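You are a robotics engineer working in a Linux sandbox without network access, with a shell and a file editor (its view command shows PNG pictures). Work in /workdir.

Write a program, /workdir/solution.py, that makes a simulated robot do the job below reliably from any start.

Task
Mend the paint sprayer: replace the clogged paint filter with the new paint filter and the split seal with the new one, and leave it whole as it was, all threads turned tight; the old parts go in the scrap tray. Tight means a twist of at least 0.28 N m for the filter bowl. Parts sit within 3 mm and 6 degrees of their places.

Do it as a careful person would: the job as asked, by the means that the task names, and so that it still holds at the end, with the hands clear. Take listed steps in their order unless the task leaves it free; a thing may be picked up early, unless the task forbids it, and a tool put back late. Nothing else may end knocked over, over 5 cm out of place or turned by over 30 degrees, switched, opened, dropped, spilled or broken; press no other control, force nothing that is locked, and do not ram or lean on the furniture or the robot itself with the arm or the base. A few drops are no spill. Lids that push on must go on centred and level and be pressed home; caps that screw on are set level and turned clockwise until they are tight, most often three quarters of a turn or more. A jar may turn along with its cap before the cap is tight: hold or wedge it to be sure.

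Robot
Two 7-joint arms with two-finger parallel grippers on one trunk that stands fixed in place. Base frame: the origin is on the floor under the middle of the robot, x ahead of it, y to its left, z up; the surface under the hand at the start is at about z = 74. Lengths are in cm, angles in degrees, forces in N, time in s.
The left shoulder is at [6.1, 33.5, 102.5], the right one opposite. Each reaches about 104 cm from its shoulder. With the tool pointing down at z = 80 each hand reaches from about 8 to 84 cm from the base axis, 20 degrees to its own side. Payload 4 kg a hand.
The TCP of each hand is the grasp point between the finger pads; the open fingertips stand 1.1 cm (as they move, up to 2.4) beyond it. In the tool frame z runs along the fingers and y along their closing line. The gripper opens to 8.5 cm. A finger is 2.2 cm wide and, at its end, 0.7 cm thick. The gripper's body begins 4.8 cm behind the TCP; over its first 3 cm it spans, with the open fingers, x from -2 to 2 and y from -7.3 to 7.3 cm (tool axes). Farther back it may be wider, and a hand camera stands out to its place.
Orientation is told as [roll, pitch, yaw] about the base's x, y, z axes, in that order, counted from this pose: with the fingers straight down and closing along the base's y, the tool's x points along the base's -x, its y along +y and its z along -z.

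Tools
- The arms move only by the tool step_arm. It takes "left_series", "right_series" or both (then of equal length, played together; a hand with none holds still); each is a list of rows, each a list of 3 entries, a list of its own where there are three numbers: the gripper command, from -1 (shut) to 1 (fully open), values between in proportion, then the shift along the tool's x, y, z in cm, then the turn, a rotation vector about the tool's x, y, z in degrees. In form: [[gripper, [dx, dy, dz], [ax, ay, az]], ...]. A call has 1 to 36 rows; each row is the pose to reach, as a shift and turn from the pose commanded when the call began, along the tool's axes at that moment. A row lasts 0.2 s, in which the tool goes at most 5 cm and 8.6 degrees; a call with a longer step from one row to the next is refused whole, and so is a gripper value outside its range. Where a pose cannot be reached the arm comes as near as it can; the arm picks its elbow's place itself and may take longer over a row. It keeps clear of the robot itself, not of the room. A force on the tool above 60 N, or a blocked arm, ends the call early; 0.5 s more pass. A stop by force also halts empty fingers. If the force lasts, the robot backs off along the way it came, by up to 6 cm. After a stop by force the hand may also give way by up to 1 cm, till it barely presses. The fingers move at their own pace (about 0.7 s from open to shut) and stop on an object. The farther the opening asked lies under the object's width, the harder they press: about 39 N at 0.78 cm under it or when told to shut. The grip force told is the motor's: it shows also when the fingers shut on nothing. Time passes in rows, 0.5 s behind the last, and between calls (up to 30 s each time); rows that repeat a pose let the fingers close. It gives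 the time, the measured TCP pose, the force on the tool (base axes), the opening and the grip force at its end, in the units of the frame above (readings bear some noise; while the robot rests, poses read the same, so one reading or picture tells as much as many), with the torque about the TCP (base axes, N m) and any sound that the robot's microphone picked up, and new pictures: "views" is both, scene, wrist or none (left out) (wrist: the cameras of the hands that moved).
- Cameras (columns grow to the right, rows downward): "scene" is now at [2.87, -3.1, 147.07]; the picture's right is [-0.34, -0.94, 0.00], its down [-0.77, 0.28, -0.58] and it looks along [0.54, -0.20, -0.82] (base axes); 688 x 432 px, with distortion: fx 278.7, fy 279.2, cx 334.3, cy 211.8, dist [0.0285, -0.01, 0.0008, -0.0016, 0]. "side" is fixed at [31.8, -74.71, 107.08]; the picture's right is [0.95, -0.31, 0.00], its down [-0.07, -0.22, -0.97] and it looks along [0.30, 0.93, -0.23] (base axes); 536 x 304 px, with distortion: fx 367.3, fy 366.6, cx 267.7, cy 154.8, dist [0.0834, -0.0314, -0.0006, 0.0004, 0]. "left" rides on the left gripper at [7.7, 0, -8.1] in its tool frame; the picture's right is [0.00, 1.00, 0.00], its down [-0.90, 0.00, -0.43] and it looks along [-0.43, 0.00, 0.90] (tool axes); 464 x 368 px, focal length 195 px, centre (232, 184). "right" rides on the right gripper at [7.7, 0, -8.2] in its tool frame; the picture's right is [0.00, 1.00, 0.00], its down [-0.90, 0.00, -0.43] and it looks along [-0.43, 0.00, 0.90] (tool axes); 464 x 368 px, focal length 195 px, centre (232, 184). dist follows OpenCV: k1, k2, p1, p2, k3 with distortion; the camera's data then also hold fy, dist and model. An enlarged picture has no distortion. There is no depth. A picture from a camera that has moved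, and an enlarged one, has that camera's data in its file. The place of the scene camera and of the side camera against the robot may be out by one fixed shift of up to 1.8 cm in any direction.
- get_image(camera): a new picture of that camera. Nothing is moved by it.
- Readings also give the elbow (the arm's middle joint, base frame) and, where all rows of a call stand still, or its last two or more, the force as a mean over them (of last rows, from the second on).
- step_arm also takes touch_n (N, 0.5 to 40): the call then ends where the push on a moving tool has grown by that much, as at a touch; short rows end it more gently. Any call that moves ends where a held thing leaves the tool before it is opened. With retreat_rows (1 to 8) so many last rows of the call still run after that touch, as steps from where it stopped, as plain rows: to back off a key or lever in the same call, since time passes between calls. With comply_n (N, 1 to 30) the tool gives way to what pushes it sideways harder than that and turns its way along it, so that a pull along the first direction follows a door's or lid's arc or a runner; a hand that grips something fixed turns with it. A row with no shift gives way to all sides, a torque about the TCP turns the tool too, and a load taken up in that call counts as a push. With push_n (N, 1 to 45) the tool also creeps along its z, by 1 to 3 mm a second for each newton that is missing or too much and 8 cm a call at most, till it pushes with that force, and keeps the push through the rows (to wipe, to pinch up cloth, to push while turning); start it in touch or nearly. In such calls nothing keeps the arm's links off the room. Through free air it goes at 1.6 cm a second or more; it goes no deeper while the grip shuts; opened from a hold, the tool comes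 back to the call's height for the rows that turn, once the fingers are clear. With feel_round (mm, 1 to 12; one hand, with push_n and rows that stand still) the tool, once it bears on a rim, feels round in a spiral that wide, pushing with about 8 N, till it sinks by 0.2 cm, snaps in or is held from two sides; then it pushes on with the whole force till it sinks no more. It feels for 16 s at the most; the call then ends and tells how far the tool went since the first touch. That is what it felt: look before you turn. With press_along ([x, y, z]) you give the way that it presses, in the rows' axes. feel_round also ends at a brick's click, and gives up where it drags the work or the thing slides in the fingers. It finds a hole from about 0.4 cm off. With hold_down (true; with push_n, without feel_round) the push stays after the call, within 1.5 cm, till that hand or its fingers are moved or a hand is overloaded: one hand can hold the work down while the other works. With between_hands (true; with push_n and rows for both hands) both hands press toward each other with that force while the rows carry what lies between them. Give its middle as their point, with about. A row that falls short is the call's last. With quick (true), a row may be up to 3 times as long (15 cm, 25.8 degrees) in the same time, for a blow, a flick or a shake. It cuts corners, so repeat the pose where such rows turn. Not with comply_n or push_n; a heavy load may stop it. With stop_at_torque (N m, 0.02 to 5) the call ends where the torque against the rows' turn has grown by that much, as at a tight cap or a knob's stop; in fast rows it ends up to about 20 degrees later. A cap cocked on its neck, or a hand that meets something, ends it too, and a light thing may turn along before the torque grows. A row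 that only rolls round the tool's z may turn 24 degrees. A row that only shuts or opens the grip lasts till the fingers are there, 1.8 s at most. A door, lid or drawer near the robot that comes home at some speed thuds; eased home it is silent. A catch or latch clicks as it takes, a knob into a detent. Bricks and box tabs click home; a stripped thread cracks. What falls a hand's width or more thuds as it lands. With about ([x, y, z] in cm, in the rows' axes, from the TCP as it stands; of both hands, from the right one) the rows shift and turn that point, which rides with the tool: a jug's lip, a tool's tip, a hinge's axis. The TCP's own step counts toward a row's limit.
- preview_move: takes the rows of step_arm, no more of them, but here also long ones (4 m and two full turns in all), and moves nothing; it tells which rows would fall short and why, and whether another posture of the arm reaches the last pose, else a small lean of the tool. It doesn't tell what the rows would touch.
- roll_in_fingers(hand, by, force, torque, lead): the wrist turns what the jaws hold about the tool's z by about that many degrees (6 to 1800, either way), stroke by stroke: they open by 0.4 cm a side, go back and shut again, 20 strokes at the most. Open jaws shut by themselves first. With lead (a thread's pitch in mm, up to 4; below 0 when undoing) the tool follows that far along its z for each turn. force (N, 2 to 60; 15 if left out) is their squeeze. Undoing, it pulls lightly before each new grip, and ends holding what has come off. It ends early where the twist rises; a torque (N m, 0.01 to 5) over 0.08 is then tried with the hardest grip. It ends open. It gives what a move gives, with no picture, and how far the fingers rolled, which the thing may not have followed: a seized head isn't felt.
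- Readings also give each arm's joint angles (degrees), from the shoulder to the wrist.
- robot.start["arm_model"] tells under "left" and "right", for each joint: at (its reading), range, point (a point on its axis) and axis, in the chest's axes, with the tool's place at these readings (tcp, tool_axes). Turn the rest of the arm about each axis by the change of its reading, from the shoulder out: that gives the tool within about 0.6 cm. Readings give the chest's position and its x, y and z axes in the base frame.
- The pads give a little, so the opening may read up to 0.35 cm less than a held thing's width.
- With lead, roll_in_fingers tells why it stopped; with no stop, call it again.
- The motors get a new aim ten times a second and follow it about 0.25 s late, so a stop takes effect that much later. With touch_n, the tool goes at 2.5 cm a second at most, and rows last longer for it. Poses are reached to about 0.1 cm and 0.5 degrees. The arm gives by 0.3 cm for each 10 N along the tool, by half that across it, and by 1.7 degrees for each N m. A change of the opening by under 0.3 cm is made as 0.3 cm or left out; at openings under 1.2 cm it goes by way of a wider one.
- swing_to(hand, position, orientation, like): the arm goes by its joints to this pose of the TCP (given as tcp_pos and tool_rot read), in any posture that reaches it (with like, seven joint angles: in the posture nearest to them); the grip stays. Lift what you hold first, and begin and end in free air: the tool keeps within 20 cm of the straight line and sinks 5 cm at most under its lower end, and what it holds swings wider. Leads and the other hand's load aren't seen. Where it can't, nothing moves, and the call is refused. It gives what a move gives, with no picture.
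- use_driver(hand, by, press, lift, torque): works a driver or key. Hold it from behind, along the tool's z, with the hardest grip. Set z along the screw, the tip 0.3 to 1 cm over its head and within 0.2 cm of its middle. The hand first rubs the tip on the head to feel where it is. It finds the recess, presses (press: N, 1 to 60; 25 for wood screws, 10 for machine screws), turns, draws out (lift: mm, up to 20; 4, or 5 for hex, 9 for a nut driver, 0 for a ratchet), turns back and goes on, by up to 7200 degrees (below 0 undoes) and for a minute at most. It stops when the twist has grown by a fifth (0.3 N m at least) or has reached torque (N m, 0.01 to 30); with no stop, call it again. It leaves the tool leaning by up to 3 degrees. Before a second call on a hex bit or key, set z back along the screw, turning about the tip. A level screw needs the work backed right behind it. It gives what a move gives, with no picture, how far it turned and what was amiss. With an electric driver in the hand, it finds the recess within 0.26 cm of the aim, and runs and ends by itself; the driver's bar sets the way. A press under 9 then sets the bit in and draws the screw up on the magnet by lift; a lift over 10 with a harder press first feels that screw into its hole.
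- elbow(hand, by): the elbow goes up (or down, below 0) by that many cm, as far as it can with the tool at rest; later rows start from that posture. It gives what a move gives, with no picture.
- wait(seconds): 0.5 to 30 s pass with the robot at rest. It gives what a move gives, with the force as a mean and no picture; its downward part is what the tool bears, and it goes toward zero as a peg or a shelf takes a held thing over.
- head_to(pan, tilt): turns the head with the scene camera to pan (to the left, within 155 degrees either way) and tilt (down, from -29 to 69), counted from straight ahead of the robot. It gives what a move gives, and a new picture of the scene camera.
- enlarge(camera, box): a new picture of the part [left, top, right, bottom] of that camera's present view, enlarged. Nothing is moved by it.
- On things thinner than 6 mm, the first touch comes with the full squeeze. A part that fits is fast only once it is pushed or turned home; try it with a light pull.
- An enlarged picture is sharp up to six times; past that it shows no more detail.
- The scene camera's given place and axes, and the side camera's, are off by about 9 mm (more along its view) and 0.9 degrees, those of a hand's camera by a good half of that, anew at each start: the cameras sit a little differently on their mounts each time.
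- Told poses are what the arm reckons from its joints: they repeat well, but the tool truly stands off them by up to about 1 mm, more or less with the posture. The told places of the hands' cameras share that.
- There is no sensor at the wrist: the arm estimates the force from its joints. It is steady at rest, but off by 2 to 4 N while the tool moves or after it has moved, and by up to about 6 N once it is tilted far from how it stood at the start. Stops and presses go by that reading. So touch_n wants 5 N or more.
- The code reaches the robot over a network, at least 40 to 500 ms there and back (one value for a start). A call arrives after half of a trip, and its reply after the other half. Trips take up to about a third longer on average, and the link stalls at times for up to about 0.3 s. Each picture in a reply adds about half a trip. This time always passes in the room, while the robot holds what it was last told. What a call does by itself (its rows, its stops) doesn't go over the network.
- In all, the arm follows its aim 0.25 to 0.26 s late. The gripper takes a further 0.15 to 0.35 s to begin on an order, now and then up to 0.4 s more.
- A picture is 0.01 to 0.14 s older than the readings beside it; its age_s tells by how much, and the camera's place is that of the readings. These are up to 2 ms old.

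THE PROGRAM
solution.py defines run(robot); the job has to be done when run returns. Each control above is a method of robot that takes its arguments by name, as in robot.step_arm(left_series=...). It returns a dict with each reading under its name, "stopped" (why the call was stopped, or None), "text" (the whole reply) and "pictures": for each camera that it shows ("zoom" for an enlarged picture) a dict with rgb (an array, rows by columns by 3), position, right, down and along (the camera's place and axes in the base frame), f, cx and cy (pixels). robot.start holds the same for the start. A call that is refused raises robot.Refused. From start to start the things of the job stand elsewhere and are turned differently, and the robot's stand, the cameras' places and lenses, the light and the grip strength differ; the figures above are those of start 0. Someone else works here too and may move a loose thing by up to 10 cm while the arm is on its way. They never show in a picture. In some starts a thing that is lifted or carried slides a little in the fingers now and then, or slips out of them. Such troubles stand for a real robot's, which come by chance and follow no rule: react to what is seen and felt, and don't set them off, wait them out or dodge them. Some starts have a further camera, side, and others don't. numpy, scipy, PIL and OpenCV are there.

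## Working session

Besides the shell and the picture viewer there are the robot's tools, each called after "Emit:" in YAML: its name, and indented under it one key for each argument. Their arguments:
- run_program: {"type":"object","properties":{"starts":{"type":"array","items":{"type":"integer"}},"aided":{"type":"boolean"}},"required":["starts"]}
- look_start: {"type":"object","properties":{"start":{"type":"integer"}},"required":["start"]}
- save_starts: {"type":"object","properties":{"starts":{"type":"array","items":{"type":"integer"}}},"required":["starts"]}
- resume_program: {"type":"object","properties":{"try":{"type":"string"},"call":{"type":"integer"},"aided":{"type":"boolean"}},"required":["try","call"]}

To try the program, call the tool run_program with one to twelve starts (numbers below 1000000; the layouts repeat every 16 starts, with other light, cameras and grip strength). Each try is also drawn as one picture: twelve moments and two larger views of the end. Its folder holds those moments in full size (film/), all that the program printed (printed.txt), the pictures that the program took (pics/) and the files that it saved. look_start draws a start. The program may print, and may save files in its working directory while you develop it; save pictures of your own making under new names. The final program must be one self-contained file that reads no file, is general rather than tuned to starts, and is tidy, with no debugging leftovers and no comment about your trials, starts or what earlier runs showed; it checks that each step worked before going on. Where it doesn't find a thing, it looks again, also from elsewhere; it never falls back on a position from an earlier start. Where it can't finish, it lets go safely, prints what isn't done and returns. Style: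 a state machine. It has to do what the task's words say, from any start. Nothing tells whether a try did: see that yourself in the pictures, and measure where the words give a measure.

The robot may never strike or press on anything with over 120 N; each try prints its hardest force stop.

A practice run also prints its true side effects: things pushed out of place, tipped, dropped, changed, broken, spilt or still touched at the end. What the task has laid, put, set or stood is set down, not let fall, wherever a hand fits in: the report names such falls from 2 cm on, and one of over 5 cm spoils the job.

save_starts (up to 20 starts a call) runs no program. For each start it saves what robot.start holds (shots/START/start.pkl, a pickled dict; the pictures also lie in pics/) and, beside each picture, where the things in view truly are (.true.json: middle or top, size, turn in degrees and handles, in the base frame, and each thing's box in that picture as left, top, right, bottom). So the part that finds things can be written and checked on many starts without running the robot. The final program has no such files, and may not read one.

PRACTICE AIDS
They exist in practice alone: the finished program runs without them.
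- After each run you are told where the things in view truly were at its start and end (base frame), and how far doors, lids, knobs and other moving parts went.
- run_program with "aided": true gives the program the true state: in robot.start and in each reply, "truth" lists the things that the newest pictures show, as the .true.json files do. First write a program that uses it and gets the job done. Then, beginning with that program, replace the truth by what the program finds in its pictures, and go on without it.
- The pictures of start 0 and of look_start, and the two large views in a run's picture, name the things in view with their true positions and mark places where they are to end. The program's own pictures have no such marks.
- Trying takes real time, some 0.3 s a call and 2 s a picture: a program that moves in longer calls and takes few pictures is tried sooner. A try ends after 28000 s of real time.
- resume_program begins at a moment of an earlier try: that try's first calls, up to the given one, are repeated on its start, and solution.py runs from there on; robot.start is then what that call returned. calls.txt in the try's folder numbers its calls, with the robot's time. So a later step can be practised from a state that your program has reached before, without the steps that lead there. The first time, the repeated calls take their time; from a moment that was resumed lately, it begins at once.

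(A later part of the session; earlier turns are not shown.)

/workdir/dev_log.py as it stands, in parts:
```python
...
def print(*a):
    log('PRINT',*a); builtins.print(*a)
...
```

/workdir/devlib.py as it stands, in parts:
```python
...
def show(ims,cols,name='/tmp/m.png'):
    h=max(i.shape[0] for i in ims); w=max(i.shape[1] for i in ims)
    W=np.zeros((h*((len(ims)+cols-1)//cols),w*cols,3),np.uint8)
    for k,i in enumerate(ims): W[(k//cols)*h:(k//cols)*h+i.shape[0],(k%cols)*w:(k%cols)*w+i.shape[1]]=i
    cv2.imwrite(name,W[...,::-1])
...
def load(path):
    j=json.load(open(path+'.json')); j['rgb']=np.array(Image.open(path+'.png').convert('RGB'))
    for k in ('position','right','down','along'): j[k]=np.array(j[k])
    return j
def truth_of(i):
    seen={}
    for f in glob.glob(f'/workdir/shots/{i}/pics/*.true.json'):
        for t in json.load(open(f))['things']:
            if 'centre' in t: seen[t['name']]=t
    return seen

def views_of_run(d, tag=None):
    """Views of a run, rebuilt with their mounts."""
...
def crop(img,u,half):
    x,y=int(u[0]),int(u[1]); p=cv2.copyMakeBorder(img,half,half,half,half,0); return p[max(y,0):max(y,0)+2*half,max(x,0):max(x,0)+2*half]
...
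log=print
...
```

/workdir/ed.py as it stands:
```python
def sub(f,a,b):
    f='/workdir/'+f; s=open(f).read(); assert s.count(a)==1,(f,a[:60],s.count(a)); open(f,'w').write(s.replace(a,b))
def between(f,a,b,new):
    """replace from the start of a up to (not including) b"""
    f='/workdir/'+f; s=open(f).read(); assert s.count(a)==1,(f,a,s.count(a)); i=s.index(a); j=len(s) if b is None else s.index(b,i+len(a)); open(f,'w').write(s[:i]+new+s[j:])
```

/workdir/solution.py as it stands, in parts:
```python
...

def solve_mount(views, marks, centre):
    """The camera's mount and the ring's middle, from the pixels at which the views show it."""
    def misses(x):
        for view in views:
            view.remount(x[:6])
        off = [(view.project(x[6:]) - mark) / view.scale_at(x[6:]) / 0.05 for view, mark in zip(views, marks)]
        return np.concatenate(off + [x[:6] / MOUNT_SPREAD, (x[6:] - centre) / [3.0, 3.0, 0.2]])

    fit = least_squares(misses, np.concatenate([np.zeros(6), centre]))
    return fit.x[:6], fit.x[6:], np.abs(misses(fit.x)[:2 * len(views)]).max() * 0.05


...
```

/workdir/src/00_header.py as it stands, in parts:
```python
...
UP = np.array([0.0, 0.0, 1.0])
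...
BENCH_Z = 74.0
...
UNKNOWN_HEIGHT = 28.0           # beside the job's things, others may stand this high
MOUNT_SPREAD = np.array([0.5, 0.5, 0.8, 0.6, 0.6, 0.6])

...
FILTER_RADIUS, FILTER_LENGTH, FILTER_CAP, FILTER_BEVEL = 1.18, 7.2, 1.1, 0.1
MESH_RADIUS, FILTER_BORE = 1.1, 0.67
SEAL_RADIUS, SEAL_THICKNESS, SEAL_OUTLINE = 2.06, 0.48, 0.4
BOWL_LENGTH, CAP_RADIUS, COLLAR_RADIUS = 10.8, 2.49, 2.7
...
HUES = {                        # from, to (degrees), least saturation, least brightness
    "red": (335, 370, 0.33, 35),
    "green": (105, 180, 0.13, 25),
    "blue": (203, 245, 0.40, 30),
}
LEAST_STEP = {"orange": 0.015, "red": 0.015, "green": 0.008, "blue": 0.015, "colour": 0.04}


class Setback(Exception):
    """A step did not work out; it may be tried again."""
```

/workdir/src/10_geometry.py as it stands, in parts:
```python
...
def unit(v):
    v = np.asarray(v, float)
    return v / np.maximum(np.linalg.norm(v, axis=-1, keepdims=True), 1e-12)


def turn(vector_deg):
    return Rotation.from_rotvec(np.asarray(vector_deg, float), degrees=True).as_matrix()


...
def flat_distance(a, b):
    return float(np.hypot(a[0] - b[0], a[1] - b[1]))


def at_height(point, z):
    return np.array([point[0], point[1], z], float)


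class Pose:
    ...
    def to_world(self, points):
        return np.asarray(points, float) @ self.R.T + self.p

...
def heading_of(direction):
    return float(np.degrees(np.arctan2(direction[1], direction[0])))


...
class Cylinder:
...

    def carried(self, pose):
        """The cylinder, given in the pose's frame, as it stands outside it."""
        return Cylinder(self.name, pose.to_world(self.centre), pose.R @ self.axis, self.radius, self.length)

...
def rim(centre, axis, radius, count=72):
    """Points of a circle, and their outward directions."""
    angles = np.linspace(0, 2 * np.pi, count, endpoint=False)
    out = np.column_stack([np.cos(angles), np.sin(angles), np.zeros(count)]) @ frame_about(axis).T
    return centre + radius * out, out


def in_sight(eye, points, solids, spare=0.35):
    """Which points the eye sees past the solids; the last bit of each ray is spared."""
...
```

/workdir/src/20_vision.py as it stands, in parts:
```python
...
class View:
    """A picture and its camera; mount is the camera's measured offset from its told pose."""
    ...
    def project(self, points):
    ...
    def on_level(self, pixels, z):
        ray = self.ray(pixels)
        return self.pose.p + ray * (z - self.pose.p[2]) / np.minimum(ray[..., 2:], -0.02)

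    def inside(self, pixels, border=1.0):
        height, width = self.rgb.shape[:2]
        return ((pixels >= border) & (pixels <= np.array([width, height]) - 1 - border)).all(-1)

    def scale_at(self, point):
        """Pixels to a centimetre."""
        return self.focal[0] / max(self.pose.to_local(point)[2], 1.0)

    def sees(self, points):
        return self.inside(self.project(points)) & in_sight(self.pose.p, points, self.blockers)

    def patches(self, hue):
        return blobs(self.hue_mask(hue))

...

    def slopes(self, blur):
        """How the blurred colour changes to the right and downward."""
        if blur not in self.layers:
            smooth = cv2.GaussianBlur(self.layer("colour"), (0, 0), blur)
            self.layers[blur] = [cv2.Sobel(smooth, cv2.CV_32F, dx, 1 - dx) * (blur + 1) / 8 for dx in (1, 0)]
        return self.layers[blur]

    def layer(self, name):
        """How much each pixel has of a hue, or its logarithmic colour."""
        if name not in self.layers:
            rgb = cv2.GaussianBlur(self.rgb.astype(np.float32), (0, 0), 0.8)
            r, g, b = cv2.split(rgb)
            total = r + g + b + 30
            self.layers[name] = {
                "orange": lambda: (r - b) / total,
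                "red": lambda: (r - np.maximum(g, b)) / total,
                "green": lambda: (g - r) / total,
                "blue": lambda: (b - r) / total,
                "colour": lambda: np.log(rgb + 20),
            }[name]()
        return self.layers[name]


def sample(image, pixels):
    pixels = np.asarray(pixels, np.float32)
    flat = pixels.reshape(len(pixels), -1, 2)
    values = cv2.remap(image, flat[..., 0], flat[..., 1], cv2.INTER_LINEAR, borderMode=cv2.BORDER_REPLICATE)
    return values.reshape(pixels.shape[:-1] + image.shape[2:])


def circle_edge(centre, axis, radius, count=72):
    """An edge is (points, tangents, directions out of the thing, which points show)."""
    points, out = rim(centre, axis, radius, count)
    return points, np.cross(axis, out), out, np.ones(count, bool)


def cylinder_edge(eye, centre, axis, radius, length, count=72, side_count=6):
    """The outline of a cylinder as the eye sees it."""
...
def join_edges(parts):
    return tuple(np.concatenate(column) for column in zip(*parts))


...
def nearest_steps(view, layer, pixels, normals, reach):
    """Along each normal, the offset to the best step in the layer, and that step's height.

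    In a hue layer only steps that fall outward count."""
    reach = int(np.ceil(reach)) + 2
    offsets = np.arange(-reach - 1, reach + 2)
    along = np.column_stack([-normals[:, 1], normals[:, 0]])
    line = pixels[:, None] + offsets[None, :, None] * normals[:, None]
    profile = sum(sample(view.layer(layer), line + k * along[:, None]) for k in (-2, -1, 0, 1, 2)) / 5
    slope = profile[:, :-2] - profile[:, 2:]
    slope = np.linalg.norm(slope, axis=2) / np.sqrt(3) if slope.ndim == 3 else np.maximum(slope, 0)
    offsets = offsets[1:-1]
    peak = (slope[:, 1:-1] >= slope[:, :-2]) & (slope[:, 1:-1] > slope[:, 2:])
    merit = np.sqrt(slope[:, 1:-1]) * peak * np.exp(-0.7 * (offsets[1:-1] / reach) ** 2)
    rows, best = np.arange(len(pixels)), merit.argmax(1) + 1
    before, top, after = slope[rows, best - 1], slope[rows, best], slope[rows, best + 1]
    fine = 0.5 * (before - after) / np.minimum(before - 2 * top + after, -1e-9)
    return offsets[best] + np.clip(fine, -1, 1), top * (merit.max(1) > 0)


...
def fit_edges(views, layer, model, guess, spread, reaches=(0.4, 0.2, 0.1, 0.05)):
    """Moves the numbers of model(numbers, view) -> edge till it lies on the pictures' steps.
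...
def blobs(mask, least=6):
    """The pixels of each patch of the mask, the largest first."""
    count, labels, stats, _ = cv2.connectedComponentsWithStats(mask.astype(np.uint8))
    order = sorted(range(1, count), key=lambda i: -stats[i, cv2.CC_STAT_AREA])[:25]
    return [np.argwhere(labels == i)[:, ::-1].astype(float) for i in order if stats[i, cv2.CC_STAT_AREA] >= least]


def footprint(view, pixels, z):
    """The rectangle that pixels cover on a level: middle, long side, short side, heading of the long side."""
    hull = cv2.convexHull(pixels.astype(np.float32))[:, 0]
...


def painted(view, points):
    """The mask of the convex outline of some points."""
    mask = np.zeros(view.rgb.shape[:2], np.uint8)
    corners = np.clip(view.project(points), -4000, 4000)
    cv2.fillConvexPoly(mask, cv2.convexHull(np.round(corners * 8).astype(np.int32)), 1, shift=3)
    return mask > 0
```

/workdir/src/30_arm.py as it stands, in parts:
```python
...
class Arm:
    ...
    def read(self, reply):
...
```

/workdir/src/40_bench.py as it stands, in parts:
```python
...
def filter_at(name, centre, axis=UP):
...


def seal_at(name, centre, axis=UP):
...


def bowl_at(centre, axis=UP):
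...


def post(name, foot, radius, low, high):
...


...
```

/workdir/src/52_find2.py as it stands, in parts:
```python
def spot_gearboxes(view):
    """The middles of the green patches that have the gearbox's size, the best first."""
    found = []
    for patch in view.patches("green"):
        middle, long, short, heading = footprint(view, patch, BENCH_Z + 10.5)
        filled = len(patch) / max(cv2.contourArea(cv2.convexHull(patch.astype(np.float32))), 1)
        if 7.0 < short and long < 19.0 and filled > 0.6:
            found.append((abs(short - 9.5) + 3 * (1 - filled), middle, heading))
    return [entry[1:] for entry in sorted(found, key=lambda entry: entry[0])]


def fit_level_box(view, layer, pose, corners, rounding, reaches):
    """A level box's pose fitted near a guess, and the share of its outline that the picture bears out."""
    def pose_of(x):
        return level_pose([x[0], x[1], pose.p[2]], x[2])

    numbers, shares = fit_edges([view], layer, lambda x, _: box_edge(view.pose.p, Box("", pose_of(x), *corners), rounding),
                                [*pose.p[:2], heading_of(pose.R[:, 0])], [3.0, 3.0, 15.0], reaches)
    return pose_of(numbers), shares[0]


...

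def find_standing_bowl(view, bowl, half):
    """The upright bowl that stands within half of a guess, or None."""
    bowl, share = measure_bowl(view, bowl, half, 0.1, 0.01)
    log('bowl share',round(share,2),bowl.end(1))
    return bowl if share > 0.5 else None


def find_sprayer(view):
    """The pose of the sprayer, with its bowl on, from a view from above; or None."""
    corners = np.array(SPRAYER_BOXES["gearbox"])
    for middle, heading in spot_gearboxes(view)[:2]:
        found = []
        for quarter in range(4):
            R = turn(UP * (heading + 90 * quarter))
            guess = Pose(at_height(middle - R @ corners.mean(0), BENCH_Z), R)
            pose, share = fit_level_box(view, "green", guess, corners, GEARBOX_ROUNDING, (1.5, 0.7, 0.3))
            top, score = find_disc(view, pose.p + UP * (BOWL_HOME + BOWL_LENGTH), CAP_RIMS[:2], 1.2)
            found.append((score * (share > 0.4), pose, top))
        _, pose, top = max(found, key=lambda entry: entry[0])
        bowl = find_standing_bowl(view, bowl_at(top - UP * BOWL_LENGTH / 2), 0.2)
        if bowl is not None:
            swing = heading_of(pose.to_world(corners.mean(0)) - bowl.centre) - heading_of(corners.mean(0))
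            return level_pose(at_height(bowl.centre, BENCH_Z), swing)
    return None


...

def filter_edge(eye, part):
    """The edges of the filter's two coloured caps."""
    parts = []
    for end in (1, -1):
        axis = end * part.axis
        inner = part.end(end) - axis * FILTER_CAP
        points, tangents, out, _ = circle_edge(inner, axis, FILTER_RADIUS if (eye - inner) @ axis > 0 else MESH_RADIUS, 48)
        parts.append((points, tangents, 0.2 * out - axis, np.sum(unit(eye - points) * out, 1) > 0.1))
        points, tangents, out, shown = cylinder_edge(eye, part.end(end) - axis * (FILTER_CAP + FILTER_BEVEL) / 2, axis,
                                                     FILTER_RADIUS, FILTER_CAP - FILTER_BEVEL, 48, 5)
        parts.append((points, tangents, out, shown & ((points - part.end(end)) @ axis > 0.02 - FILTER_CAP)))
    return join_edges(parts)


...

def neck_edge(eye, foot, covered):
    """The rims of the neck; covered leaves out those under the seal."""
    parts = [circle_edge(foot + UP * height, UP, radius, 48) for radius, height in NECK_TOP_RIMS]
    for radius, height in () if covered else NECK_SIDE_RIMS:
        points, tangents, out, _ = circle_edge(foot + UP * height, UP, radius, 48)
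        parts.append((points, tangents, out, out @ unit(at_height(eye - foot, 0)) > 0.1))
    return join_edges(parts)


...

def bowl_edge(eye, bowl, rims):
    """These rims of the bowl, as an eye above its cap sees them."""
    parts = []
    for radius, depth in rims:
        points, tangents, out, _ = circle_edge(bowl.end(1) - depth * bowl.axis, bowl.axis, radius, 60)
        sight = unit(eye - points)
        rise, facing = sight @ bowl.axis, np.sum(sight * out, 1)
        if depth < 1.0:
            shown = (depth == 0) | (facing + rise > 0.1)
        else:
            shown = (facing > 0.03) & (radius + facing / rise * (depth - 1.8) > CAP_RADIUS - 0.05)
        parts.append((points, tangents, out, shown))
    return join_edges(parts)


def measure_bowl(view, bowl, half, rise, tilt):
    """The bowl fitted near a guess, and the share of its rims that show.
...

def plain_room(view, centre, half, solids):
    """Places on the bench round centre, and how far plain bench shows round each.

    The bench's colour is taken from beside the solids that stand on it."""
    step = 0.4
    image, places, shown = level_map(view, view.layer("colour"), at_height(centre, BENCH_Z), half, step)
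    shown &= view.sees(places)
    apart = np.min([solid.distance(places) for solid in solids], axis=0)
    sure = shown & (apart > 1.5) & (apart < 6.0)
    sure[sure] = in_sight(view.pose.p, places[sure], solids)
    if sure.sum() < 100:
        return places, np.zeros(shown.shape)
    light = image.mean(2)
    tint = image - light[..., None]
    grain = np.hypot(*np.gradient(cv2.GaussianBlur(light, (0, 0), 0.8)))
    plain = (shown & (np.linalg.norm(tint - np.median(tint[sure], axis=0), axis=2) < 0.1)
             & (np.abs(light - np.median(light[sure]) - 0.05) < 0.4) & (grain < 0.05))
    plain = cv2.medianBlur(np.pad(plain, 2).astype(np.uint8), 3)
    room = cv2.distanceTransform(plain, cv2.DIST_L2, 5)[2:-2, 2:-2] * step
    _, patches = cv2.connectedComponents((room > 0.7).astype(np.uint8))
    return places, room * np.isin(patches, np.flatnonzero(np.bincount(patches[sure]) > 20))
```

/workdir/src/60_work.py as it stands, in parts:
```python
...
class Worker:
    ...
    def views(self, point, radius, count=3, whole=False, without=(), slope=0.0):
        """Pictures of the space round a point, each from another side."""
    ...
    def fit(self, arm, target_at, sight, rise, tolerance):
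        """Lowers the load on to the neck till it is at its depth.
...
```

View /tmp/m.png

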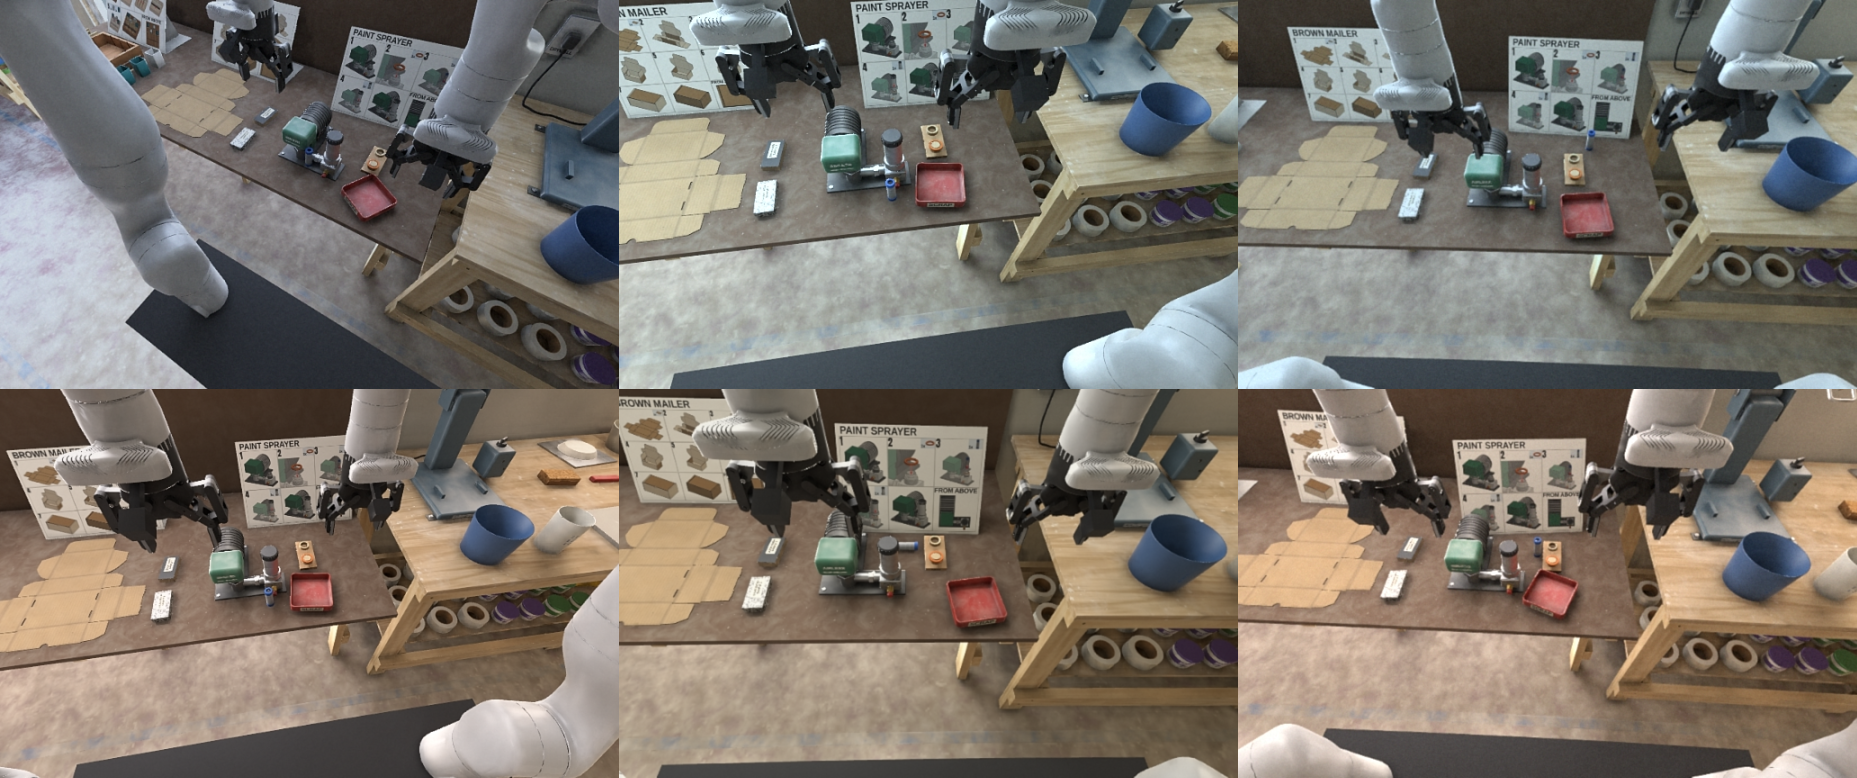

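```bash
cd /workdir && python - <<'E'
from ed import *
between('src/20_vision.py','    def patches(self, hue):','    def slopes','''    def patches(self, hue, cooling=0.0):
        """The patches of a hue; cooling takes that much of a warm cast out of the picture first."""
        low, high, saturation, brightness = HUES[hue]
        rgb = cv2.GaussianBlur(self.rgb * np.float32([1 - cooling, 1, 1 + cooling]), (0, 0), 1.0)
        h, s, v = cv2.split(cv2.cvtColor(rgb, cv2.COLOR_RGB2HSV))
        return blobs(((h - low) % 360 <= high - low) & (s >= saturation) & (v >= brightness))

''')
between('src/52_find2.py','def spot_gearboxes','def fit_level_box','''def spot_gearboxes(view):
    """The middles and headings of the green patches that have the gearbox's size, the best first."""
    found, chosen = [], []
    for patch in itertools.chain(*(view.patches("green", cooling) for cooling in (0.0, 0.06, 0.12, -0.06))):
        middle, long, short, heading = footprint(view, patch, BENCH_Z + 10.5)
        filled = len(patch) / max(cv2.contourArea(cv2.convexHull(patch.astype(np.float32))), 1)
        if 7.0 < short and long < 19.0 and filled > 0.6 and np.hypot(*middle[:2]) < FARTHEST:
            found.append((abs(short - 9.5) + 6 * max(1 - filled, 0), middle, heading))
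    for _, middle, heading in sorted(found, key=lambda entry: entry[0]):
        if all(flat_distance(middle, other) > 5.0 for other, _ in chosen):
            chosen.append((middle, heading))
    return chosen


''')
sub('src/00_header.py','MOUNT_SPREAD =','FARTHEST = 100.0                # from the robot\'s axis, nothing of the job stands farther\nMOUNT_SPREAD =')
between('src/20_vision.py','\n\ndef painted',None,'\n')
E
cat > t17.py <<'E'
from devlib import *
import devlib; devlib.log=lambda *a:None
S=sorted(int(d.split('/')[-1]) for d in glob.glob('shots/*'))
E=[]
for s in S:
    v=View(load(f'shots/{s}/pics/000_scene')); t=truth_of(s)
    b=np.array(t['filter bowl']['centre']) if 'filter bowl' in t else None
    if b is None: print(s,'no bowl'); continue
    g=spot_gearboxes(v); e=[(m-b-[1.6,13.2,0])[:2] for m,_ in g]
    if not e or np.linalg.norm(e[0])>4: print(s,np.round(e,1).tolist())
    else: E.append(e[0])
print(np.mean(E,0),np.std(E,0),len(E))
for f in sorted(glob.glob('runs/02[37]_*/pics/006_scene.png')):
    print(f[5:17],[m[:2].round().tolist() for m,_ in spot_gearboxes(View(load(f[:-4])))],end='; ')
D=[d for d in sorted(glob.glob('runs/027_*')+glob.glob('runs/023_*')) if os.path.exists(d+'/views.jsonl')]
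E=[]
for d in D:
    V=[v for v in views_of_run(d) if 'find_near/views' in v.r['tag']]
    v=V[1]; c=np.array(v.truth['filter bowl']['centre']); p=find_sprayer(v)
    if p is None: print(d,None); continue
    E.append([*(p.p-c)[:2],heading_of(p.R[:,0])])
E=np.array(E); print(E.mean(0),E.std(0),E.min(0),E.max(0))
E
python t17.py
```

```text
13 [[-4.7, -2.1]]
2007 [[-1.8, -3.6]]
[-0.15 -0.06] [1.33 1.28] 60
023_start100 [[62.0, 15.0]]; 023_start101 [[61.0, 12.0]]; 023_start102 [[60.0, 16.0]]; 023_start103 [[58.0, 34.0]]; 023_start104 [[61.0, 20.0]]; 023_start105 [[58.0, 18.0]]; 023_start106 [[62.0, 18.0]]; 023_start107 [[62.0, 25.0]]; 023_start108 [[62.0, 12.0]]; 023_start109 [[65.0, 23.0]]; 023_start110 [[59.0, 19.0]]; 023_start111 [[59.0, 17.0]]; 027_start112 [[63.0, 17.0]]; 027_start113 [[63.0, 18.0]]; 027_start114 [[61.0, 23.0]]; 027_start115 [[60.0, 12.0]]; 027_start116 [[61.0, 16.0]]; 027_start117 [[60.0, 14.0]]; 027_start118 [[62.0, 20.0]]; 027_start119 [[59.0, 37.0]]; 027_start120 [[60.0, 19.0]]; 027_start121 [[61.0, 20.0]]; 027_start122 [[60.0, 18.0]]; 027_start123 [[59.0, 23.0]]; [-0.03 -0.02 -0.09] [0.06 0.08 0.12] [-0.12 -0.19 -0.34] [0.11 0.12 0.11]
```

```bash
cd /workdir && for d in runs/027_*; do echo "$d"; grep -h "roll_in_fingers.*1800" $d/log.txt | sed 's/.*-> //' | cut -c1-230 | tr '\n' ' '; echo; done | cut -c1-700; grep -h -E "seal set|filter set|fit gap|after feel" runs/027_*/log.txt | cut -c19-120 | sort -k1,2 | head -70
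```

```text
runs/027_start112
['fingers rolled: 790.0', 'strokes: 5'] ['fingers rolled: 655.0', 'strokes: 6', 'stopped: the twist at the wrist rose to the torque asked for'] ['fingers rolled: 1.0', 'strokes: 2', 'stopped: the twist at the wrist rose to the torque asked for'] 
runs/027_start113
['fingers rolled: 950.0', 'strokes: 6'] ['fingers rolled: 485.0', 'strokes: 5', 'stopped: the twist at the wrist rose to the torque asked for'] ['fingers rolled: 0.0', 'strokes: 2', 'stopped: the twist at the wrist rose to the torque asked for'] 
runs/027_start114

runs/027_start115

runs/027_start116
['fingers rolled: 950.0', 'strokes: 6'] ['fingers rolled: 486.0', 'strokes: 5', 'stopped: the twist at the wrist rose to the torque asked for'] ['fingers rolled: 0.0', 'strokes: 2', 'stopped: the twist at the wrist rose to the torque asked for'] 
runs/027_start117
['fingers rolled: 820.0', 'strokes: 6'] ['fingers rolled: 629.0', 'strokes: 6', 'stopped: the twist at the wrist rose to the torque asked for'] ['fingers rolled: 0.0', 'strokes: 2', 'stopped: the twist at the wrist rose to the torque asked for'] 
runs/027_start118
['fingers rolled: 960.0', 'strokes: 6'] ['fingers rolled: 476.0', 'strokes: 5', 'stopped: the twist at the wrist rose to the torque asked for'] ['fingers rolled: 0.0', 'strokes: 2', 'stopped: the twist at the wrist rose to the torque asked for'] 
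runs/027_start119
['fingers rolled: 800.0', 'strokes: 5'] ['fingers rolled: 630.0', 'strokes: 6', 'stopped: the twist at the wrist rose to the torque asked for'] ['fingers rolled: 0.0', 'strokes: 2', 'stopped: the twist at the wrist rose to the torque asked for'] 
runs/027_start120

runs/027_start121
['fingers rolled: 820.0', 'strokes: 6'] ['fingers rolled: 629.0', 'strokes: 6', 'stopped: the twist at the wrist rose to the torque asked for'] ['fingers rolled: 6.0', 'strokes: 2', 'stopped: the twist at the wrist rose to the torque asked for'] 
runs/027_start122
['fingers rolled: 810.0', 'strokes: 6'] ['fingers rolled: 630.0', 'strokes: 6', 'stopped: the twist at the wrist rose to the torque asked for'] ['fingers rolled: 0.0', 'strokes: 2', 'stopped: the twist at the wrist rose to the torque asked for'] 
runs/027_start123
['fingers rolled: 820.0', 'strokes: 6'] ['fingers rolled: 647.0', 'strokes: 6', 'stopped: the twist at the wrist rose to the torque asked for'] ['fingers rolled: 0.0', 'strokes: 2', 'stopped: the twist at the wrist rose to the torque asked for'] 
 after feel_round -0.02 [ 0.03 -0.21 -0.02] [-2.7  2.8 -0.2]
 after feel_round -0.06 [ 0.14  0.01 -0.06] [-0.3  0.   0.7]
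 after feel_round -0.08 [-0.1   0.04 -0.08] [1.3 1.7 1.1]
 after feel_round -0.13 [-0.02  0.07 -0.13] [-3.1 -5.2  8.8]
 after feel_round -0.17 [ 0.17  0.08 -0.17] [ 0.4 -1.1  1.9]
 after feel_round 0.01 [ 0.04 -0.18  0.01] [1.7 0.6 2.1]
 after feel_round 0.23 [0.15 0.23 0.23] [-9.5  7.7  9.5]
 after feel_round 0.29 [-0.15 -0.32  0.29] [0.6 1.6 1.5]
 after feel_round 0.43 [-0.04 -0.06  0.43] [-2.1 -1.3 -0.2]
 after feel_round 0.44 [0.05 0.13 0.44] [2.9 0.  4.6]
 after feel_round 0.59 [ 0.05 -0.23  0.59] [-2.4  1.1 -1.1]
 filter set [ 0.04  0.02 -0.01] 1.7497196986050754 0.6530612244897959
 filter set [ 0.04  0.05 -0.03] 2.2809507811527316 0.7010309278350515
 filter set [-0.03 -0.22  0.16] 0.360335698234783 0.7962962962962963
 filter set [-0.09 -0.04  0.01] 1.9715711097934767 0.7731958762886598
 filter set [-0.1  -0.08  0.1 ] 0.6570463829349585 0.7889908256880734
 filter set [-0.11 -0.09  0.13] 0.6077342174783652 0.7757009345794392
 filter set [-0.11 -0.2   0.27] 4.742284317391885 0.42201834862385323
 filter set [-0.14 -0.11  0.12] 0.2611882747343356 0.7798165137614679
 filter set [-0.16  0.03  0.26] 0.33229946845386477 0.7247706422018348
 filter set [0.07 0.03 0.03] 2.265459221627075 0.6701030927835051
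 filter set [0.07 0.11 0.06] 0.2799633986648095 0.8058252427184466
 fit gap -0.0 foot [59.18  4.95 74.  ] nudge 0 0
 fit gap -0.01 foot [58.94 -0.02 74.  ] nudge 0 0
 fit gap -0.02 foot [58.9   5.02 74.  ] nudge 0 0
 fit gap -0.02 foot [58.98  4.82 74.  ] nudge 0 0
 fit gap -0.02 foot [58.99  9.93 74.  ] nudge 0 0
 fit gap -0.09 foot [58.97  9.96 74.  ] nudge 0 0
 fit gap -0.13 foot [58.79  4.97 74.  ] nudge 0 0
 fit gap 0.0 foot [58.95  5.09 74.  ] nudge 0 0
 fit gap 0.01 foot [58.93  5.11 74.  ] nudge 0 0
 fit gap 0.02 foot [58.99  5.08 74.  ] nudge 0 0
 fit gap 0.03 foot [58.92  4.96 74.  ] nudge 0 0
 fit gap 0.03 foot [58.94  4.89 74.  ] nudge 0 0
 fit gap 0.05 foot [58.91  5.04 74.  ] nudge 0 0
 fit gap 0.07 foot [58.89  5.   74.  ] nudge 0 0
 fit gap 0.07 foot [58.97  4.97 74.  ] nudge 1 0
 fit gap 0.09 foot [59.03 -0.11 74.  ] nudge 0 0
 fit gap 0.1 foot [58.94  5.13 74.  ] nudge 0 0
 fit gap 0.11 foot [59.01  0.1  74.  ] nudge 0 0
 fit gap 0.12 foot [58.79  4.97 74.  ] nudge 0 0
 fit gap 0.14 foot [58.75  4.97 74.  ] nudge 0 0
 fit gap 0.2 foot [59.06 24.88 74.  ] nudge 0 0
 fit gap 0.21 foot [59.12  4.98 74.  ] nudge 0 0
 fit gap 0.24 foot [59.14 25.1  74.  ] nudge 0 0
 fit gap 0.44 foot [59.    4.98 74.  ] nudge 0 0
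 fit gap 0.48 foot [58.85  9.85 74.  ] nudge 0 0
 fit gap 0.51 foot [58.91  4.93 74.  ] nudge 0 0
 fit gap 0.59 foot [59.04  0.08 74.  ] nudge 0 0
 fit gap 0.69 foot [58.96  4.91 74.  ] nudge 0 0
 fit gap 0.7 foot [59.    5.14 74.  ] nudge 0 0
 fit gap 0.74 foot [58.76  4.98 74.  ] nudge 0 0
 fit gap 0.8 foot [58.88  5.02 74.  ] nudge 0 0
 fit gap 0.81 foot [58.9  -0.18 74.  ] nudge 0 0
 fit gap 0.95 foot [59.03  4.94 74.  ] nudge 0 0
 fit gap 1.14 foot [59.25 25.06 74.  ] nudge 0 0
 seal set (array([ 0.04, -0.13,  0.12]), 0.8775835484738034)
 seal set (array([ 0.09, -0.22,  0.15]), 0.2880789566908045)
 seal set (array([-0.01,  0.2 ,  0.16]), 1.1236113864900403)
 seal set (array([-0.02, -0.16,  0.08]), 0.6352238137225481)
 seal set (array([-0.06,  0.13,  0.12]), 0.4205103964019068)
 seal set (array([-0.06, -0.07,  0.09]), 1.5862633069073218)
 seal set (array([-0.11,  0.05,  0.12]), 0.5996536251798668)
 seal set (array([-0.12, -0.04,  0.09]), 1.094257424109507)
 seal set (array([-0.13, -0.03,  0.09]), 0.7194815839705875)
 seal set (array([-0.14, -0.02,  0.15]), 0.8985556562314438)
 seal set (array([0.22, 0.06, 0.24]), 0.27034414690687275)
```

```bash
cd /workdir && python - <<'E'
from ed import *
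sub('src/20_vision.py','''                "colour": lambda''','''                "pale": lambda: np.log(rgb.min(2) + 20),
                "dark": lambda: -np.log(rgb.max(2) + 20),
                "colour": lambda''')
sub('src/20_vision.py','"""How much each pixel has of a hue, or its logarithmic colour."""','"""How much each pixel has of a hue or a shade, or its logarithmic colour."""')
sub('src/20_vision.py','In a hue layer only steps','In a layer of one hue or shade only steps')
between('src/00_header.py','LEAST_STEP =','\n\n\nclass Setback','''LEAST_STEP = {"orange": 0.015, "red": 0.015, "green": 0.008, "blue": 0.015, "pale": 0.05, "dark": 0.05, "colour": 0.04}
LEAST_CONTRAST = {"orange": 0.035, "pale": 0.15, "dark": 0.15}
PART_LAYERS = {"new seal": "orange", "old seal": "dark", "new filter": "blue", "old filter": "pale", "bowl": "colour"}''')
sub('src/10_geometry.py','''    def carried(self, pose):''','''    def placed(self, centre, axis=UP):
        return Cylinder(self.name, centre, axis, self.radius, self.length)

    def carried(self, pose):''')
sub('src/10_geometry.py','''return Cylinder(self.name, pose.to_world(self.centre), pose.R @ self.axis, self.radius, self.length)''','''return self.placed(pose.to_world(self.centre), pose.R @ self.axis)''')
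E
cat > src/50_find.py <<'E'
# ---------------------------------------------------------------- spotting the parts

def level_map(view, image, centre, half, step):
    """The image laid out on the level of centre, with the place of each cell and whether it shows."""
    ticks = np.arange(-half, half + step / 2, step)
    places = centre + np.stack(np.meshgrid(ticks, ticks, [0.0], indexing="ij"), -1)[:, :, 0]
    pixels = view.project(places)
    return sample(image, pixels), places, view.inside(pixels)


def spot_shape(view, layer, near, half, step, zones, headings=(0,)):
    """The (place, heading)s within half of near at which a level shape stands out, the best first.

    zones(x, y) gives the shape piece by piece: a mask of its inside, then masks of what lies beside it."""
    image, places, shown = level_map(view, view.layer(layer), near, half + 3, step)
    ticks = np.arange(-28, 29) * step
    grid = np.stack(np.meshgrid(ticks, ticks, [0.0], indexing="ij"), -1)[:, :, 0]

    def mean_over(mask):
        return cv2.filter2D(image, -1, (mask / mask.sum()).astype(np.float32))

    scores = []
    for heading in headings:
        local = grid @ turn(UP * heading)
        steps = [mean_over(inside) - np.max([mean_over(mask) for mask in beside], axis=0)
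                 for inside, *beside in zones(local[..., 0], local[..., 1])]
        scores.append(np.sort(steps, axis=0)[1:5].mean(0) * shown)
    score, best = np.max(scores, axis=0), np.array(headings)[np.argmax(scores, axis=0)]
    peak = (score >= cv2.dilate(score, np.ones((21, 21)))) & (score > LEAST_CONTRAST[layer])
    order = np.argsort(-score[peak])[:4]
    return list(zip(places[peak][order], best[peak][order]))


def ring_zones(x, y):
    radius, sector = np.hypot(x, y), np.floor(np.arctan2(y, x) / np.pi * 4) % 8
    return [[(radius > low) & (radius < high) & (sector == k) for low, high in ((1.55, 2.0), (0.6, 1.2), (2.35, 2.8))]
            for k in range(8)]


def bar_zones(length, width):
    def zones(x, y):
        along, across = np.abs(x) - length / 2, np.abs(y) - width / 2
        core, third = (along < -0.2) & (across < -0.2), np.floor(3 * x / length + 1.5)
        sides = [[core & (third == k), (third == k) & (across > 0.5) & (across < 1.2) & (y * side > 0)]
                 for k in range(3) for side in (1, -1)]
        return sides + [[core & (third == k), (across < -0.2) & (along > 0.6) & (along < 1.4) & (x * (k - 1) > 0)]
                        for k in (0, 2)]
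    return zones


def spot_rings(view, name, near, half):
    """Guesses for a seal that lies level, its middle at the height of near."""
    spots = spot_shape(view, PART_LAYERS[name], near + UP * SEAL_THICKNESS / 2, half, 0.16, ring_zones)
    return [seal_at(name, at_height(place, near[2])) for place, _ in spots]


def spot_new_filter(view):
    """Guesses for the new filter, standing or lying, from the blue patches of its caps."""
    patches = [patch for patch in view.patches("blue")[:5]
               if len(patch) > 0.25 * view.scale_at(view.on_level(patch[0], BENCH_Z)) ** 2]
    guesses = []
    for patch in patches:
        middle = cv2.minEnclosingCircle(cv2.convexHull(patch.astype(np.float32))[:, 0])[0]
        top = view.on_level(middle, BENCH_Z + FILTER_LENGTH)
        guesses.append(filter_at("new filter", top - UP * (FILTER_LENGTH - FILTER_CAP) / 2))
    for one, other in itertools.combinations(patches, 2):
        a, b = (view.on_level(patch.mean(0), BENCH_Z + FILTER_RADIUS + 0.3) for patch in (one, other))
        if abs(flat_distance(a, b) - (FILTER_LENGTH - FILTER_CAP)) < 1.2:
            guesses.append(filter_at("new filter", at_height((a + b) / 2, BENCH_Z + FILTER_RADIUS), b - a))
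    return guesses


def spot_part(view, name, near, half):
    """Guesses for a part that has come to rest on the bench within half of near."""
    if name == "new filter":
        return spot_new_filter(view)
    if name == "old filter":
        spots = spot_shape(view, "pale", at_height(near, BENCH_Z + 1.5), half, 0.25,
                           bar_zones(FILTER_LENGTH, 2 * FILTER_RADIUS), range(0, 180, 12))
        return [filter_at(name, place, turn(UP * heading)[:, 0]) for place, heading in spots]
    if name == "bowl":
        return []
    return spot_rings(view, name, at_height(near, BENCH_Z + 0.6), half)


# ---------------------------------------------------------------- measuring the parts

def ring_edge(eye, seal):
    return cylinder_edge(eye, seal.centre, seal.axis, SEAL_RADIUS, SEAL_OUTLINE, side_count=1)


def caps_edge(eye, part):
    """The edges of the new filter's two coloured caps."""
    parts = []
    for end in (1, -1):
        axis = end * part.axis
        inner = part.end(end) - axis * FILTER_CAP
        points, tangents, out, _ = circle_edge(inner, axis, FILTER_RADIUS if (eye - inner) @ axis > 0 else MESH_RADIUS, 48)
        parts.append((points, tangents, 0.2 * out - axis, np.sum(unit(eye - points) * out, 1) > 0.1))
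        points, tangents, out, shown = cylinder_edge(eye, part.end(end) - axis * (FILTER_CAP + FILTER_BEVEL) / 2, axis,
                                                     FILTER_RADIUS, FILTER_CAP - FILTER_BEVEL, 48, 5)
        parts.append((points, tangents, out, shown & ((points - part.end(end)) @ axis > 0.02 - FILTER_CAP)))
    return join_edges(parts)


def rod_edge(eye, part):
    """The outline of the old filter."""
    return cylinder_edge(eye, part.centre, part.axis, FILTER_RADIUS - 0.02, FILTER_LENGTH - FILTER_BEVEL, 40, 24)


def fit_part(view, part, edge_of, spread, reaches):
    """A part fitted near a guess, and the share of its edges that show.

    spread is for its place (x, y, z), its lean and its swing to the side."""
    lean = unit(np.cross(UP, part.axis + [1e-6, 0, 0]))
    pivots = np.column_stack([lean, np.cross(part.axis, lean)])

    def part_of(x):
        return part.placed(x[:3], turn(pivots @ x[3:]) @ part.axis)

    numbers, shares = fit_edges([view], PART_LAYERS[part.name], lambda x, _: edge_of(view.pose.p, part_of(x)),
                                [*part.centre, 0, 0], spread, reaches)
    return part_of(numbers), shares[0]


def measure_part(view, part, loose):
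    """The part as it shows near a guess, and the share of its edges that show.

    Unless loose, the guess's height and lean are trusted."""
    upright = part.axis[2] > 0.5
    if part.name == "bowl" and upright:
        if not loose:
            return measure_bowl(view, part, 0.7, 0.1, 0.01)
        return max((measure_bowl(view, part.placed(part.centre + UP * rise, part.axis), 0.4, 0.25, 6.0)
                    for rise in (-0.8, -0.4, 0.0, 0.4)), key=lambda fit: fit[1])
    rise, lean = (0.6, 8.0) if loose else (0.05, 0.4)
    edge_of = {"new filter": caps_edge, "old filter": rod_edge}.get(part.name, ring_edge)
    return fit_part(view, part, edge_of, [0.6, 0.6, rise, lean, lean if upright else 8.0], (0.6, 0.3, 0.15, 0.08, 0.05))


def see_part(view, guesses, loose=True):
    """The part at the guess that the picture bears out best, or None."""
    part, share = max((measure_part(view, guess, loose) for guess in guesses), key=lambda fit: fit[1], default=(None, 0))
    if part is not None: log('see',part.name,part.centre,part.axis,round(share,2))
    return part if share > LEAST_SHARE else None


E
python - <<'E'
from ed import *
import re
s=open('/workdir/src_bak_027/50_find.py').read()
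tail=s[s.index('def solve_mount'):]
f=open('/workdir/src/52_find2.py').read()
bowl=f[f.index('def bowl_edge'):f.index('def plain_room')]
f=f.replace(bowl,'')
f=f[:f.index('def filter_edge')]+f[f.index('def neck_edge'):]
open('/workdir/src/52_find2.py','w').write('# ---------------------------------------------------------------- the cameras and the fixtures\n\n'+tail+f)
sub('src/50_find.py','def fit_part(',bowl+'def fit_part(')
between('src/52_find2.py','def find_standing_bowl','def find_sprayer','')
sub('src/52_find2.py','''bowl = find_standing_bowl(view, bowl_at(top - UP * BOWL_LENGTH / 2), 0.2)
        if bowl is not None:''','''bowl, share = measure_bowl(view, bowl_at(top - UP * BOWL_LENGTH / 2), 0.2, 0.1, 0.01)
        log('bowl share',round(share,2),bowl.end(1))
        if share > 0.58:''')
sub('src/00_header.py','PART_LAYERS =','LEAST_SHARE = 0.5               # of a part\'s edges must show\nPART_LAYERS =')
E
cat > t18.py <<'E'
from devlib import *
import devlib; devlib.log=lambda *a:None
rng=np.random.default_rng(0)
K={'bowl':'filter bowl','new filter':'new paint filter','old filter':'clogged paint filter','old seal':'split seal','new seal':'new seal'}
D=[d for d in sorted(glob.glob('runs/027_*')) if os.path.exists(d+'/views.jsonl')]
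ALL=[v for d in D for v in views_of_run(d)]
def stat(t,E): E=np.array(E); print(t,len(E),'mean',E.mean(0),'std',E.std(0),'shares',np.sort(E[:,-1])[:4],np.sort(E[:,-1])[-3:])
def tr(v,n): return np.array(v.truth[K[n]]['centre'])
def one(v,g,n,loose):
    p,s=measure_part(v,g,loose); return [*(p.centre-tr(v,n)),s]
j=lambda r=.3: np.array([*rng.uniform(-r,r,2),0])
for d in D:
    V=[v for v in views_of_run(d) if 'take/reach_for' in v.r['tag']]
    for v,n in zip(V,('old filter','old seal','new seal','new filter')): 
        [w for w in ALL if w.name==v.name][0].part=n
for n,mk in (('old filter',filter_at),('old seal',seal_at),('new seal',seal_at),('new filter',filter_at)):
    V=[v for v in ALL if getattr(v,'part',0)==n and v.truth[K[n]]['tilt']<20]
    for loose in (False,True): stat(f'pregrip {n} {loose}',[one(v,mk(n,tr(v,n)+j()),n,loose) for v in V])
V=[v for v in ALL if 'sight_seal' in v.r['tag']]
stat('bare neck as old seal',[[measure_part(v,seal_at('old seal',at_height(tr(v,'bowl')*0+v.truth['new seal']['centre'],81.04)*0+np.array(views_of_run(os.path.dirname(os.path.dirname(v.name)))[3].truth['filter bowl']['centre'])*[1,1,0]+UP*81.04),True)[1]] for v in V])
V=[v for v in ALL if getattr(v,'part',0)=='old seal']
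stat('no old filter',[[measure_part(v,filter_at('old filter',at_height(tr(v,'old seal'),84.4)),True)[1]] for v in V])
V=[v for v in ALL if 'scrap_seal/scrap' in v.r['tag']][1::2]
for n in ('old filter','old seal'):
    E=[];t=time.time()
    for v in V:
        G=spot_part(v,n,np.array(v.truth['scrap tray']['centre']),7); F=[measure_part(v,g,True) for g in G]
        if not F: print('none',v.name); continue
        p,s=max(F,key=lambda f:f[1]); E.append([*(p.centre-tr(v,n)),s])
    stat('tray '+n,E); print((time.time()-t)/len(V))
V=[v for v in ALL if 'free_places' in v.r['tag'] or 'find_near' in v.r['tag'] and v.focal[0]<200]
for n in ('old filter','old seal'):
    E=[];t=time.time()
    for v in V:
        near=v.on_level(v.centre-[0,40],74); G=spot_part(v,n,near,22); F=[measure_part(v,g,True) for g in G]
        p,s=max(F,key=lambda f:f[1],default=(None,0)); E.append([len(G),s])
        if s>.45: print(v.name,n,p.centre,round(s,2))
    stat('clutter '+n,E); print((time.time()-t)/len(V))
E
python t18.py
```

```text
pregrip old filter False 11 mean [ 0.05 -0.13  0.01  0.7 ] std [0.18 0.24 0.05 0.08] shares [0.51 0.65 0.66 0.68] [0.73 0.79 0.82]
pregrip old filter True 11 mean [0.03 0.   0.24 0.75] std [0.18 0.21 0.26 0.15] shares [0.49 0.51 0.56 0.75] [0.88 0.88 0.91]
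pregrip old seal False 11 mean [-0.01 -0.07  0.04  0.76] std [0.08 0.14 0.03 0.26] shares [0.21 0.41 0.43 0.85] [0.92 0.94 0.96]
pregrip old seal True 11 mean [-0.02 -0.03  0.03  0.8 ] std [0.08 0.07 0.1  0.19] shares [0.38 0.47 0.7  0.85] [0.92 0.94 0.96]
pregrip new seal False 11 mean [-0.01 -0.    0.07  1.  ] std [0.06 0.09 0.03 0.  ] shares [1. 1. 1. 1.] [1. 1. 1.]
pregrip new seal True 11 mean [-0.  -0.   0.1  1. ] std [0.06 0.09 0.05 0.  ] shares [1. 1. 1. 1.] [1. 1. 1.]
pregrip new filter False 10 mean [-0.04  0.    0.05  0.88] std [0.07 0.08 0.04 0.09] shares [0.63 0.85 0.89 0.89] [0.93 0.96 0.99]
pregrip new filter True 10 mean [-0.06 -0.02  0.11  0.92] std [0.09 0.1  0.12 0.04] shares [0.87 0.88 0.89 0.89] [0.96 0.96 0.99]
bare neck as old seal 11 mean [0.48] std [0.13] shares [0.2  0.22 0.46 0.51] [0.57 0.57 0.64]
no old filter 11 mean [0.34] std [0.06] shares [0.24 0.25 0.28 0.31] [0.39 0.4  0.43]
tray old filter 11 mean [-1.13  0.41 -0.15  0.82] std [2.84 0.65 0.33 0.12] shares [0.55 0.73 0.74 0.74] [0.92 0.96 0.98]
0.4218244335868142
tray old seal 11 mean [-0.02 -0.05  0.07  0.9 ] std [0.07 0.12 0.12 0.15] shares [0.42 0.9  0.93 0.94] [0.97 0.97 0.97]
0.08697676658630371
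runs/027_start112/pics/055_left old filter [60.54  4.78 75.23] 0.72
runs/027_start112/pics/060_left old filter [67.14 -5.44 75.67] 0.92
runs/027_start113/pics/055_left old filter [60.43  4.55 75.28] 0.74
runs/027_start113/pics/060_left old filter [56.75 38.46 75.32] 0.76
runs/027_start115/pics/055_right old filter [ 53.29 -39.81  76.15] 0.83
runs/027_start115/pics/061_left old filter [60.72 -0.63 75.36] 0.66
runs/027_start116/pics/054_left old filter [60.51  4.71 75.17] 0.74
runs/027_start116/pics/059_left old filter [71.95 38.39 75.54] 0.7
runs/027_start117/pics/056_right old filter [ 89.44 -33.38  75.84] 0.53
runs/027_start117/pics/062_left old filter [56.54 33.42 75.33] 0.64
runs/027_start118/pics/053_left old filter [69.32 18.   74.88] 0.71
runs/027_start118/pics/058_left old filter [68.35 38.5  75.73] 0.7
runs/027_start119/pics/053_left old filter [60.61 24.49 75.23] 0.68
runs/027_start119/pics/058_left old filter [70.1  38.34 75.63] 0.63
runs/027_start120/pics/053_left old filter [60.5   4.78 75.16] 0.76
runs/027_start120/pics/058_left old filter [68.43 38.48 75.66] 0.7
runs/027_start121/pics/053_left old filter [60.53  4.84 75.08] 0.76
runs/027_start121/pics/058_left old filter [68.51 38.39 75.97] 0.73
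runs/027_start122/pics/053_left old filter [60.39  4.77 75.12] 0.69
runs/027_start122/pics/058_left old filter [68.26 38.35 76.08] 0.73
runs/027_start123/pics/053_left old filter [60.45  9.83 75.08] 0.76
runs/027_start123/pics/058_left old filter [71.83 43.48 75.6 ] 0.72
clutter old filter 22 mean [4.   0.72] std [0.   0.07] shares [0.53 0.63 0.64 0.66] [0.76 0.83 0.92]
0.6517942493612116
runs/027_start117/pics/062_left old seal [54.81 -0.58 74.84] 0.8
runs/027_start119/pics/058_left old seal [59.16 28.41 74.67] 0.51
clutter old seal 22 mean [0.09 0.06] std [0.29 0.19] shares [0. 0. 0. 0.] [0.   0.51 0.8 ]
0.1628942923112349
```

```bash
cd /workdir && cat > t19.py <<'E'
from devlib import *
import devlib; devlib.log=lambda *a:None
D=[d for d in sorted(glob.glob('runs/027_*')) if os.path.exists(d+'/views.jsonl')]
ims=[];ims2=[]
for d in D:
    A=views_of_run(d); foot=at_height(A[3].truth['filter bowl']['centre'],74)
    a=[v for v in A if 'take/reach_for' in v.r['tag']][1]; b=[v for v in A if 'sight_seal' in v.r['tag']][0]
    o=[]
    for v,I in ((a,ims),(b,ims2)):
        P=rim(foot+UP*7.28,UP,1.8,60)[0]; P=P[v.sees(P)&in_sight(v.pose.p,P,[post('n',foot,1.45,6.8,7.7)],0.05)]
        val=sample(v.rgb.max(2).astype(np.float32),v.project(P))
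        o.append((np.percentile(val,[25,50,75]).round().tolist(),np.median(v.rgb.max(2))))
        s=v.scale_at(foot+UP*7); I.append(cv2.resize(crop(v.rgb,v.project(foot+UP*7),int(s*3.5)),(170,170)))
    print(o)
show(ims+ims2,11)
E
python t19.py
```

```text
[([79.0, 83.0, 87.0], np.float64(128.0)), ([88.0, 101.0, 119.0], np.float64(98.0))]
[([66.0, 71.0, 75.0], np.float64(94.0)), ([90.0, 114.0, 175.0], np.float64(98.0))]
[([71.0, 79.0, 82.0], np.float64(120.0)), ([120.0, 128.0, 147.0], np.float64(120.0))]
[([65.0, 69.0, 74.0], np.float64(114.0)), ([106.0, 123.0, 139.0], np.float64(116.0))]
[([83.0, 98.0, 104.0], np.float64(120.0)), ([93.0, 121.0, 140.0], np.float64(104.0))]
[([60.0, 72.0, 75.0], np.float64(110.0)), ([102.0, 113.0, 188.0], np.float64(113.0))]
[([71.0, 82.0, 94.0], np.float64(79.0)), ([134.0, 217.0, 255.0], np.float64(107.0))]
[([78.0, 83.0, 88.0], np.float64(89.0)), ([98.0, 119.0, 136.0], np.float64(109.0))]
[([56.0, 66.0, 69.0], np.float64(104.0)), ([89.0, 111.0, 131.0], np.float64(100.0))]
[([58.0, 60.0, 64.0], np.float64(97.0)), ([107.0, 132.0, 141.0], np.float64(110.0))]
[([65.0, 71.0, 78.0], np.float64(112.0)), ([98.0, 109.0, 129.0], np.float64(107.0))]
```

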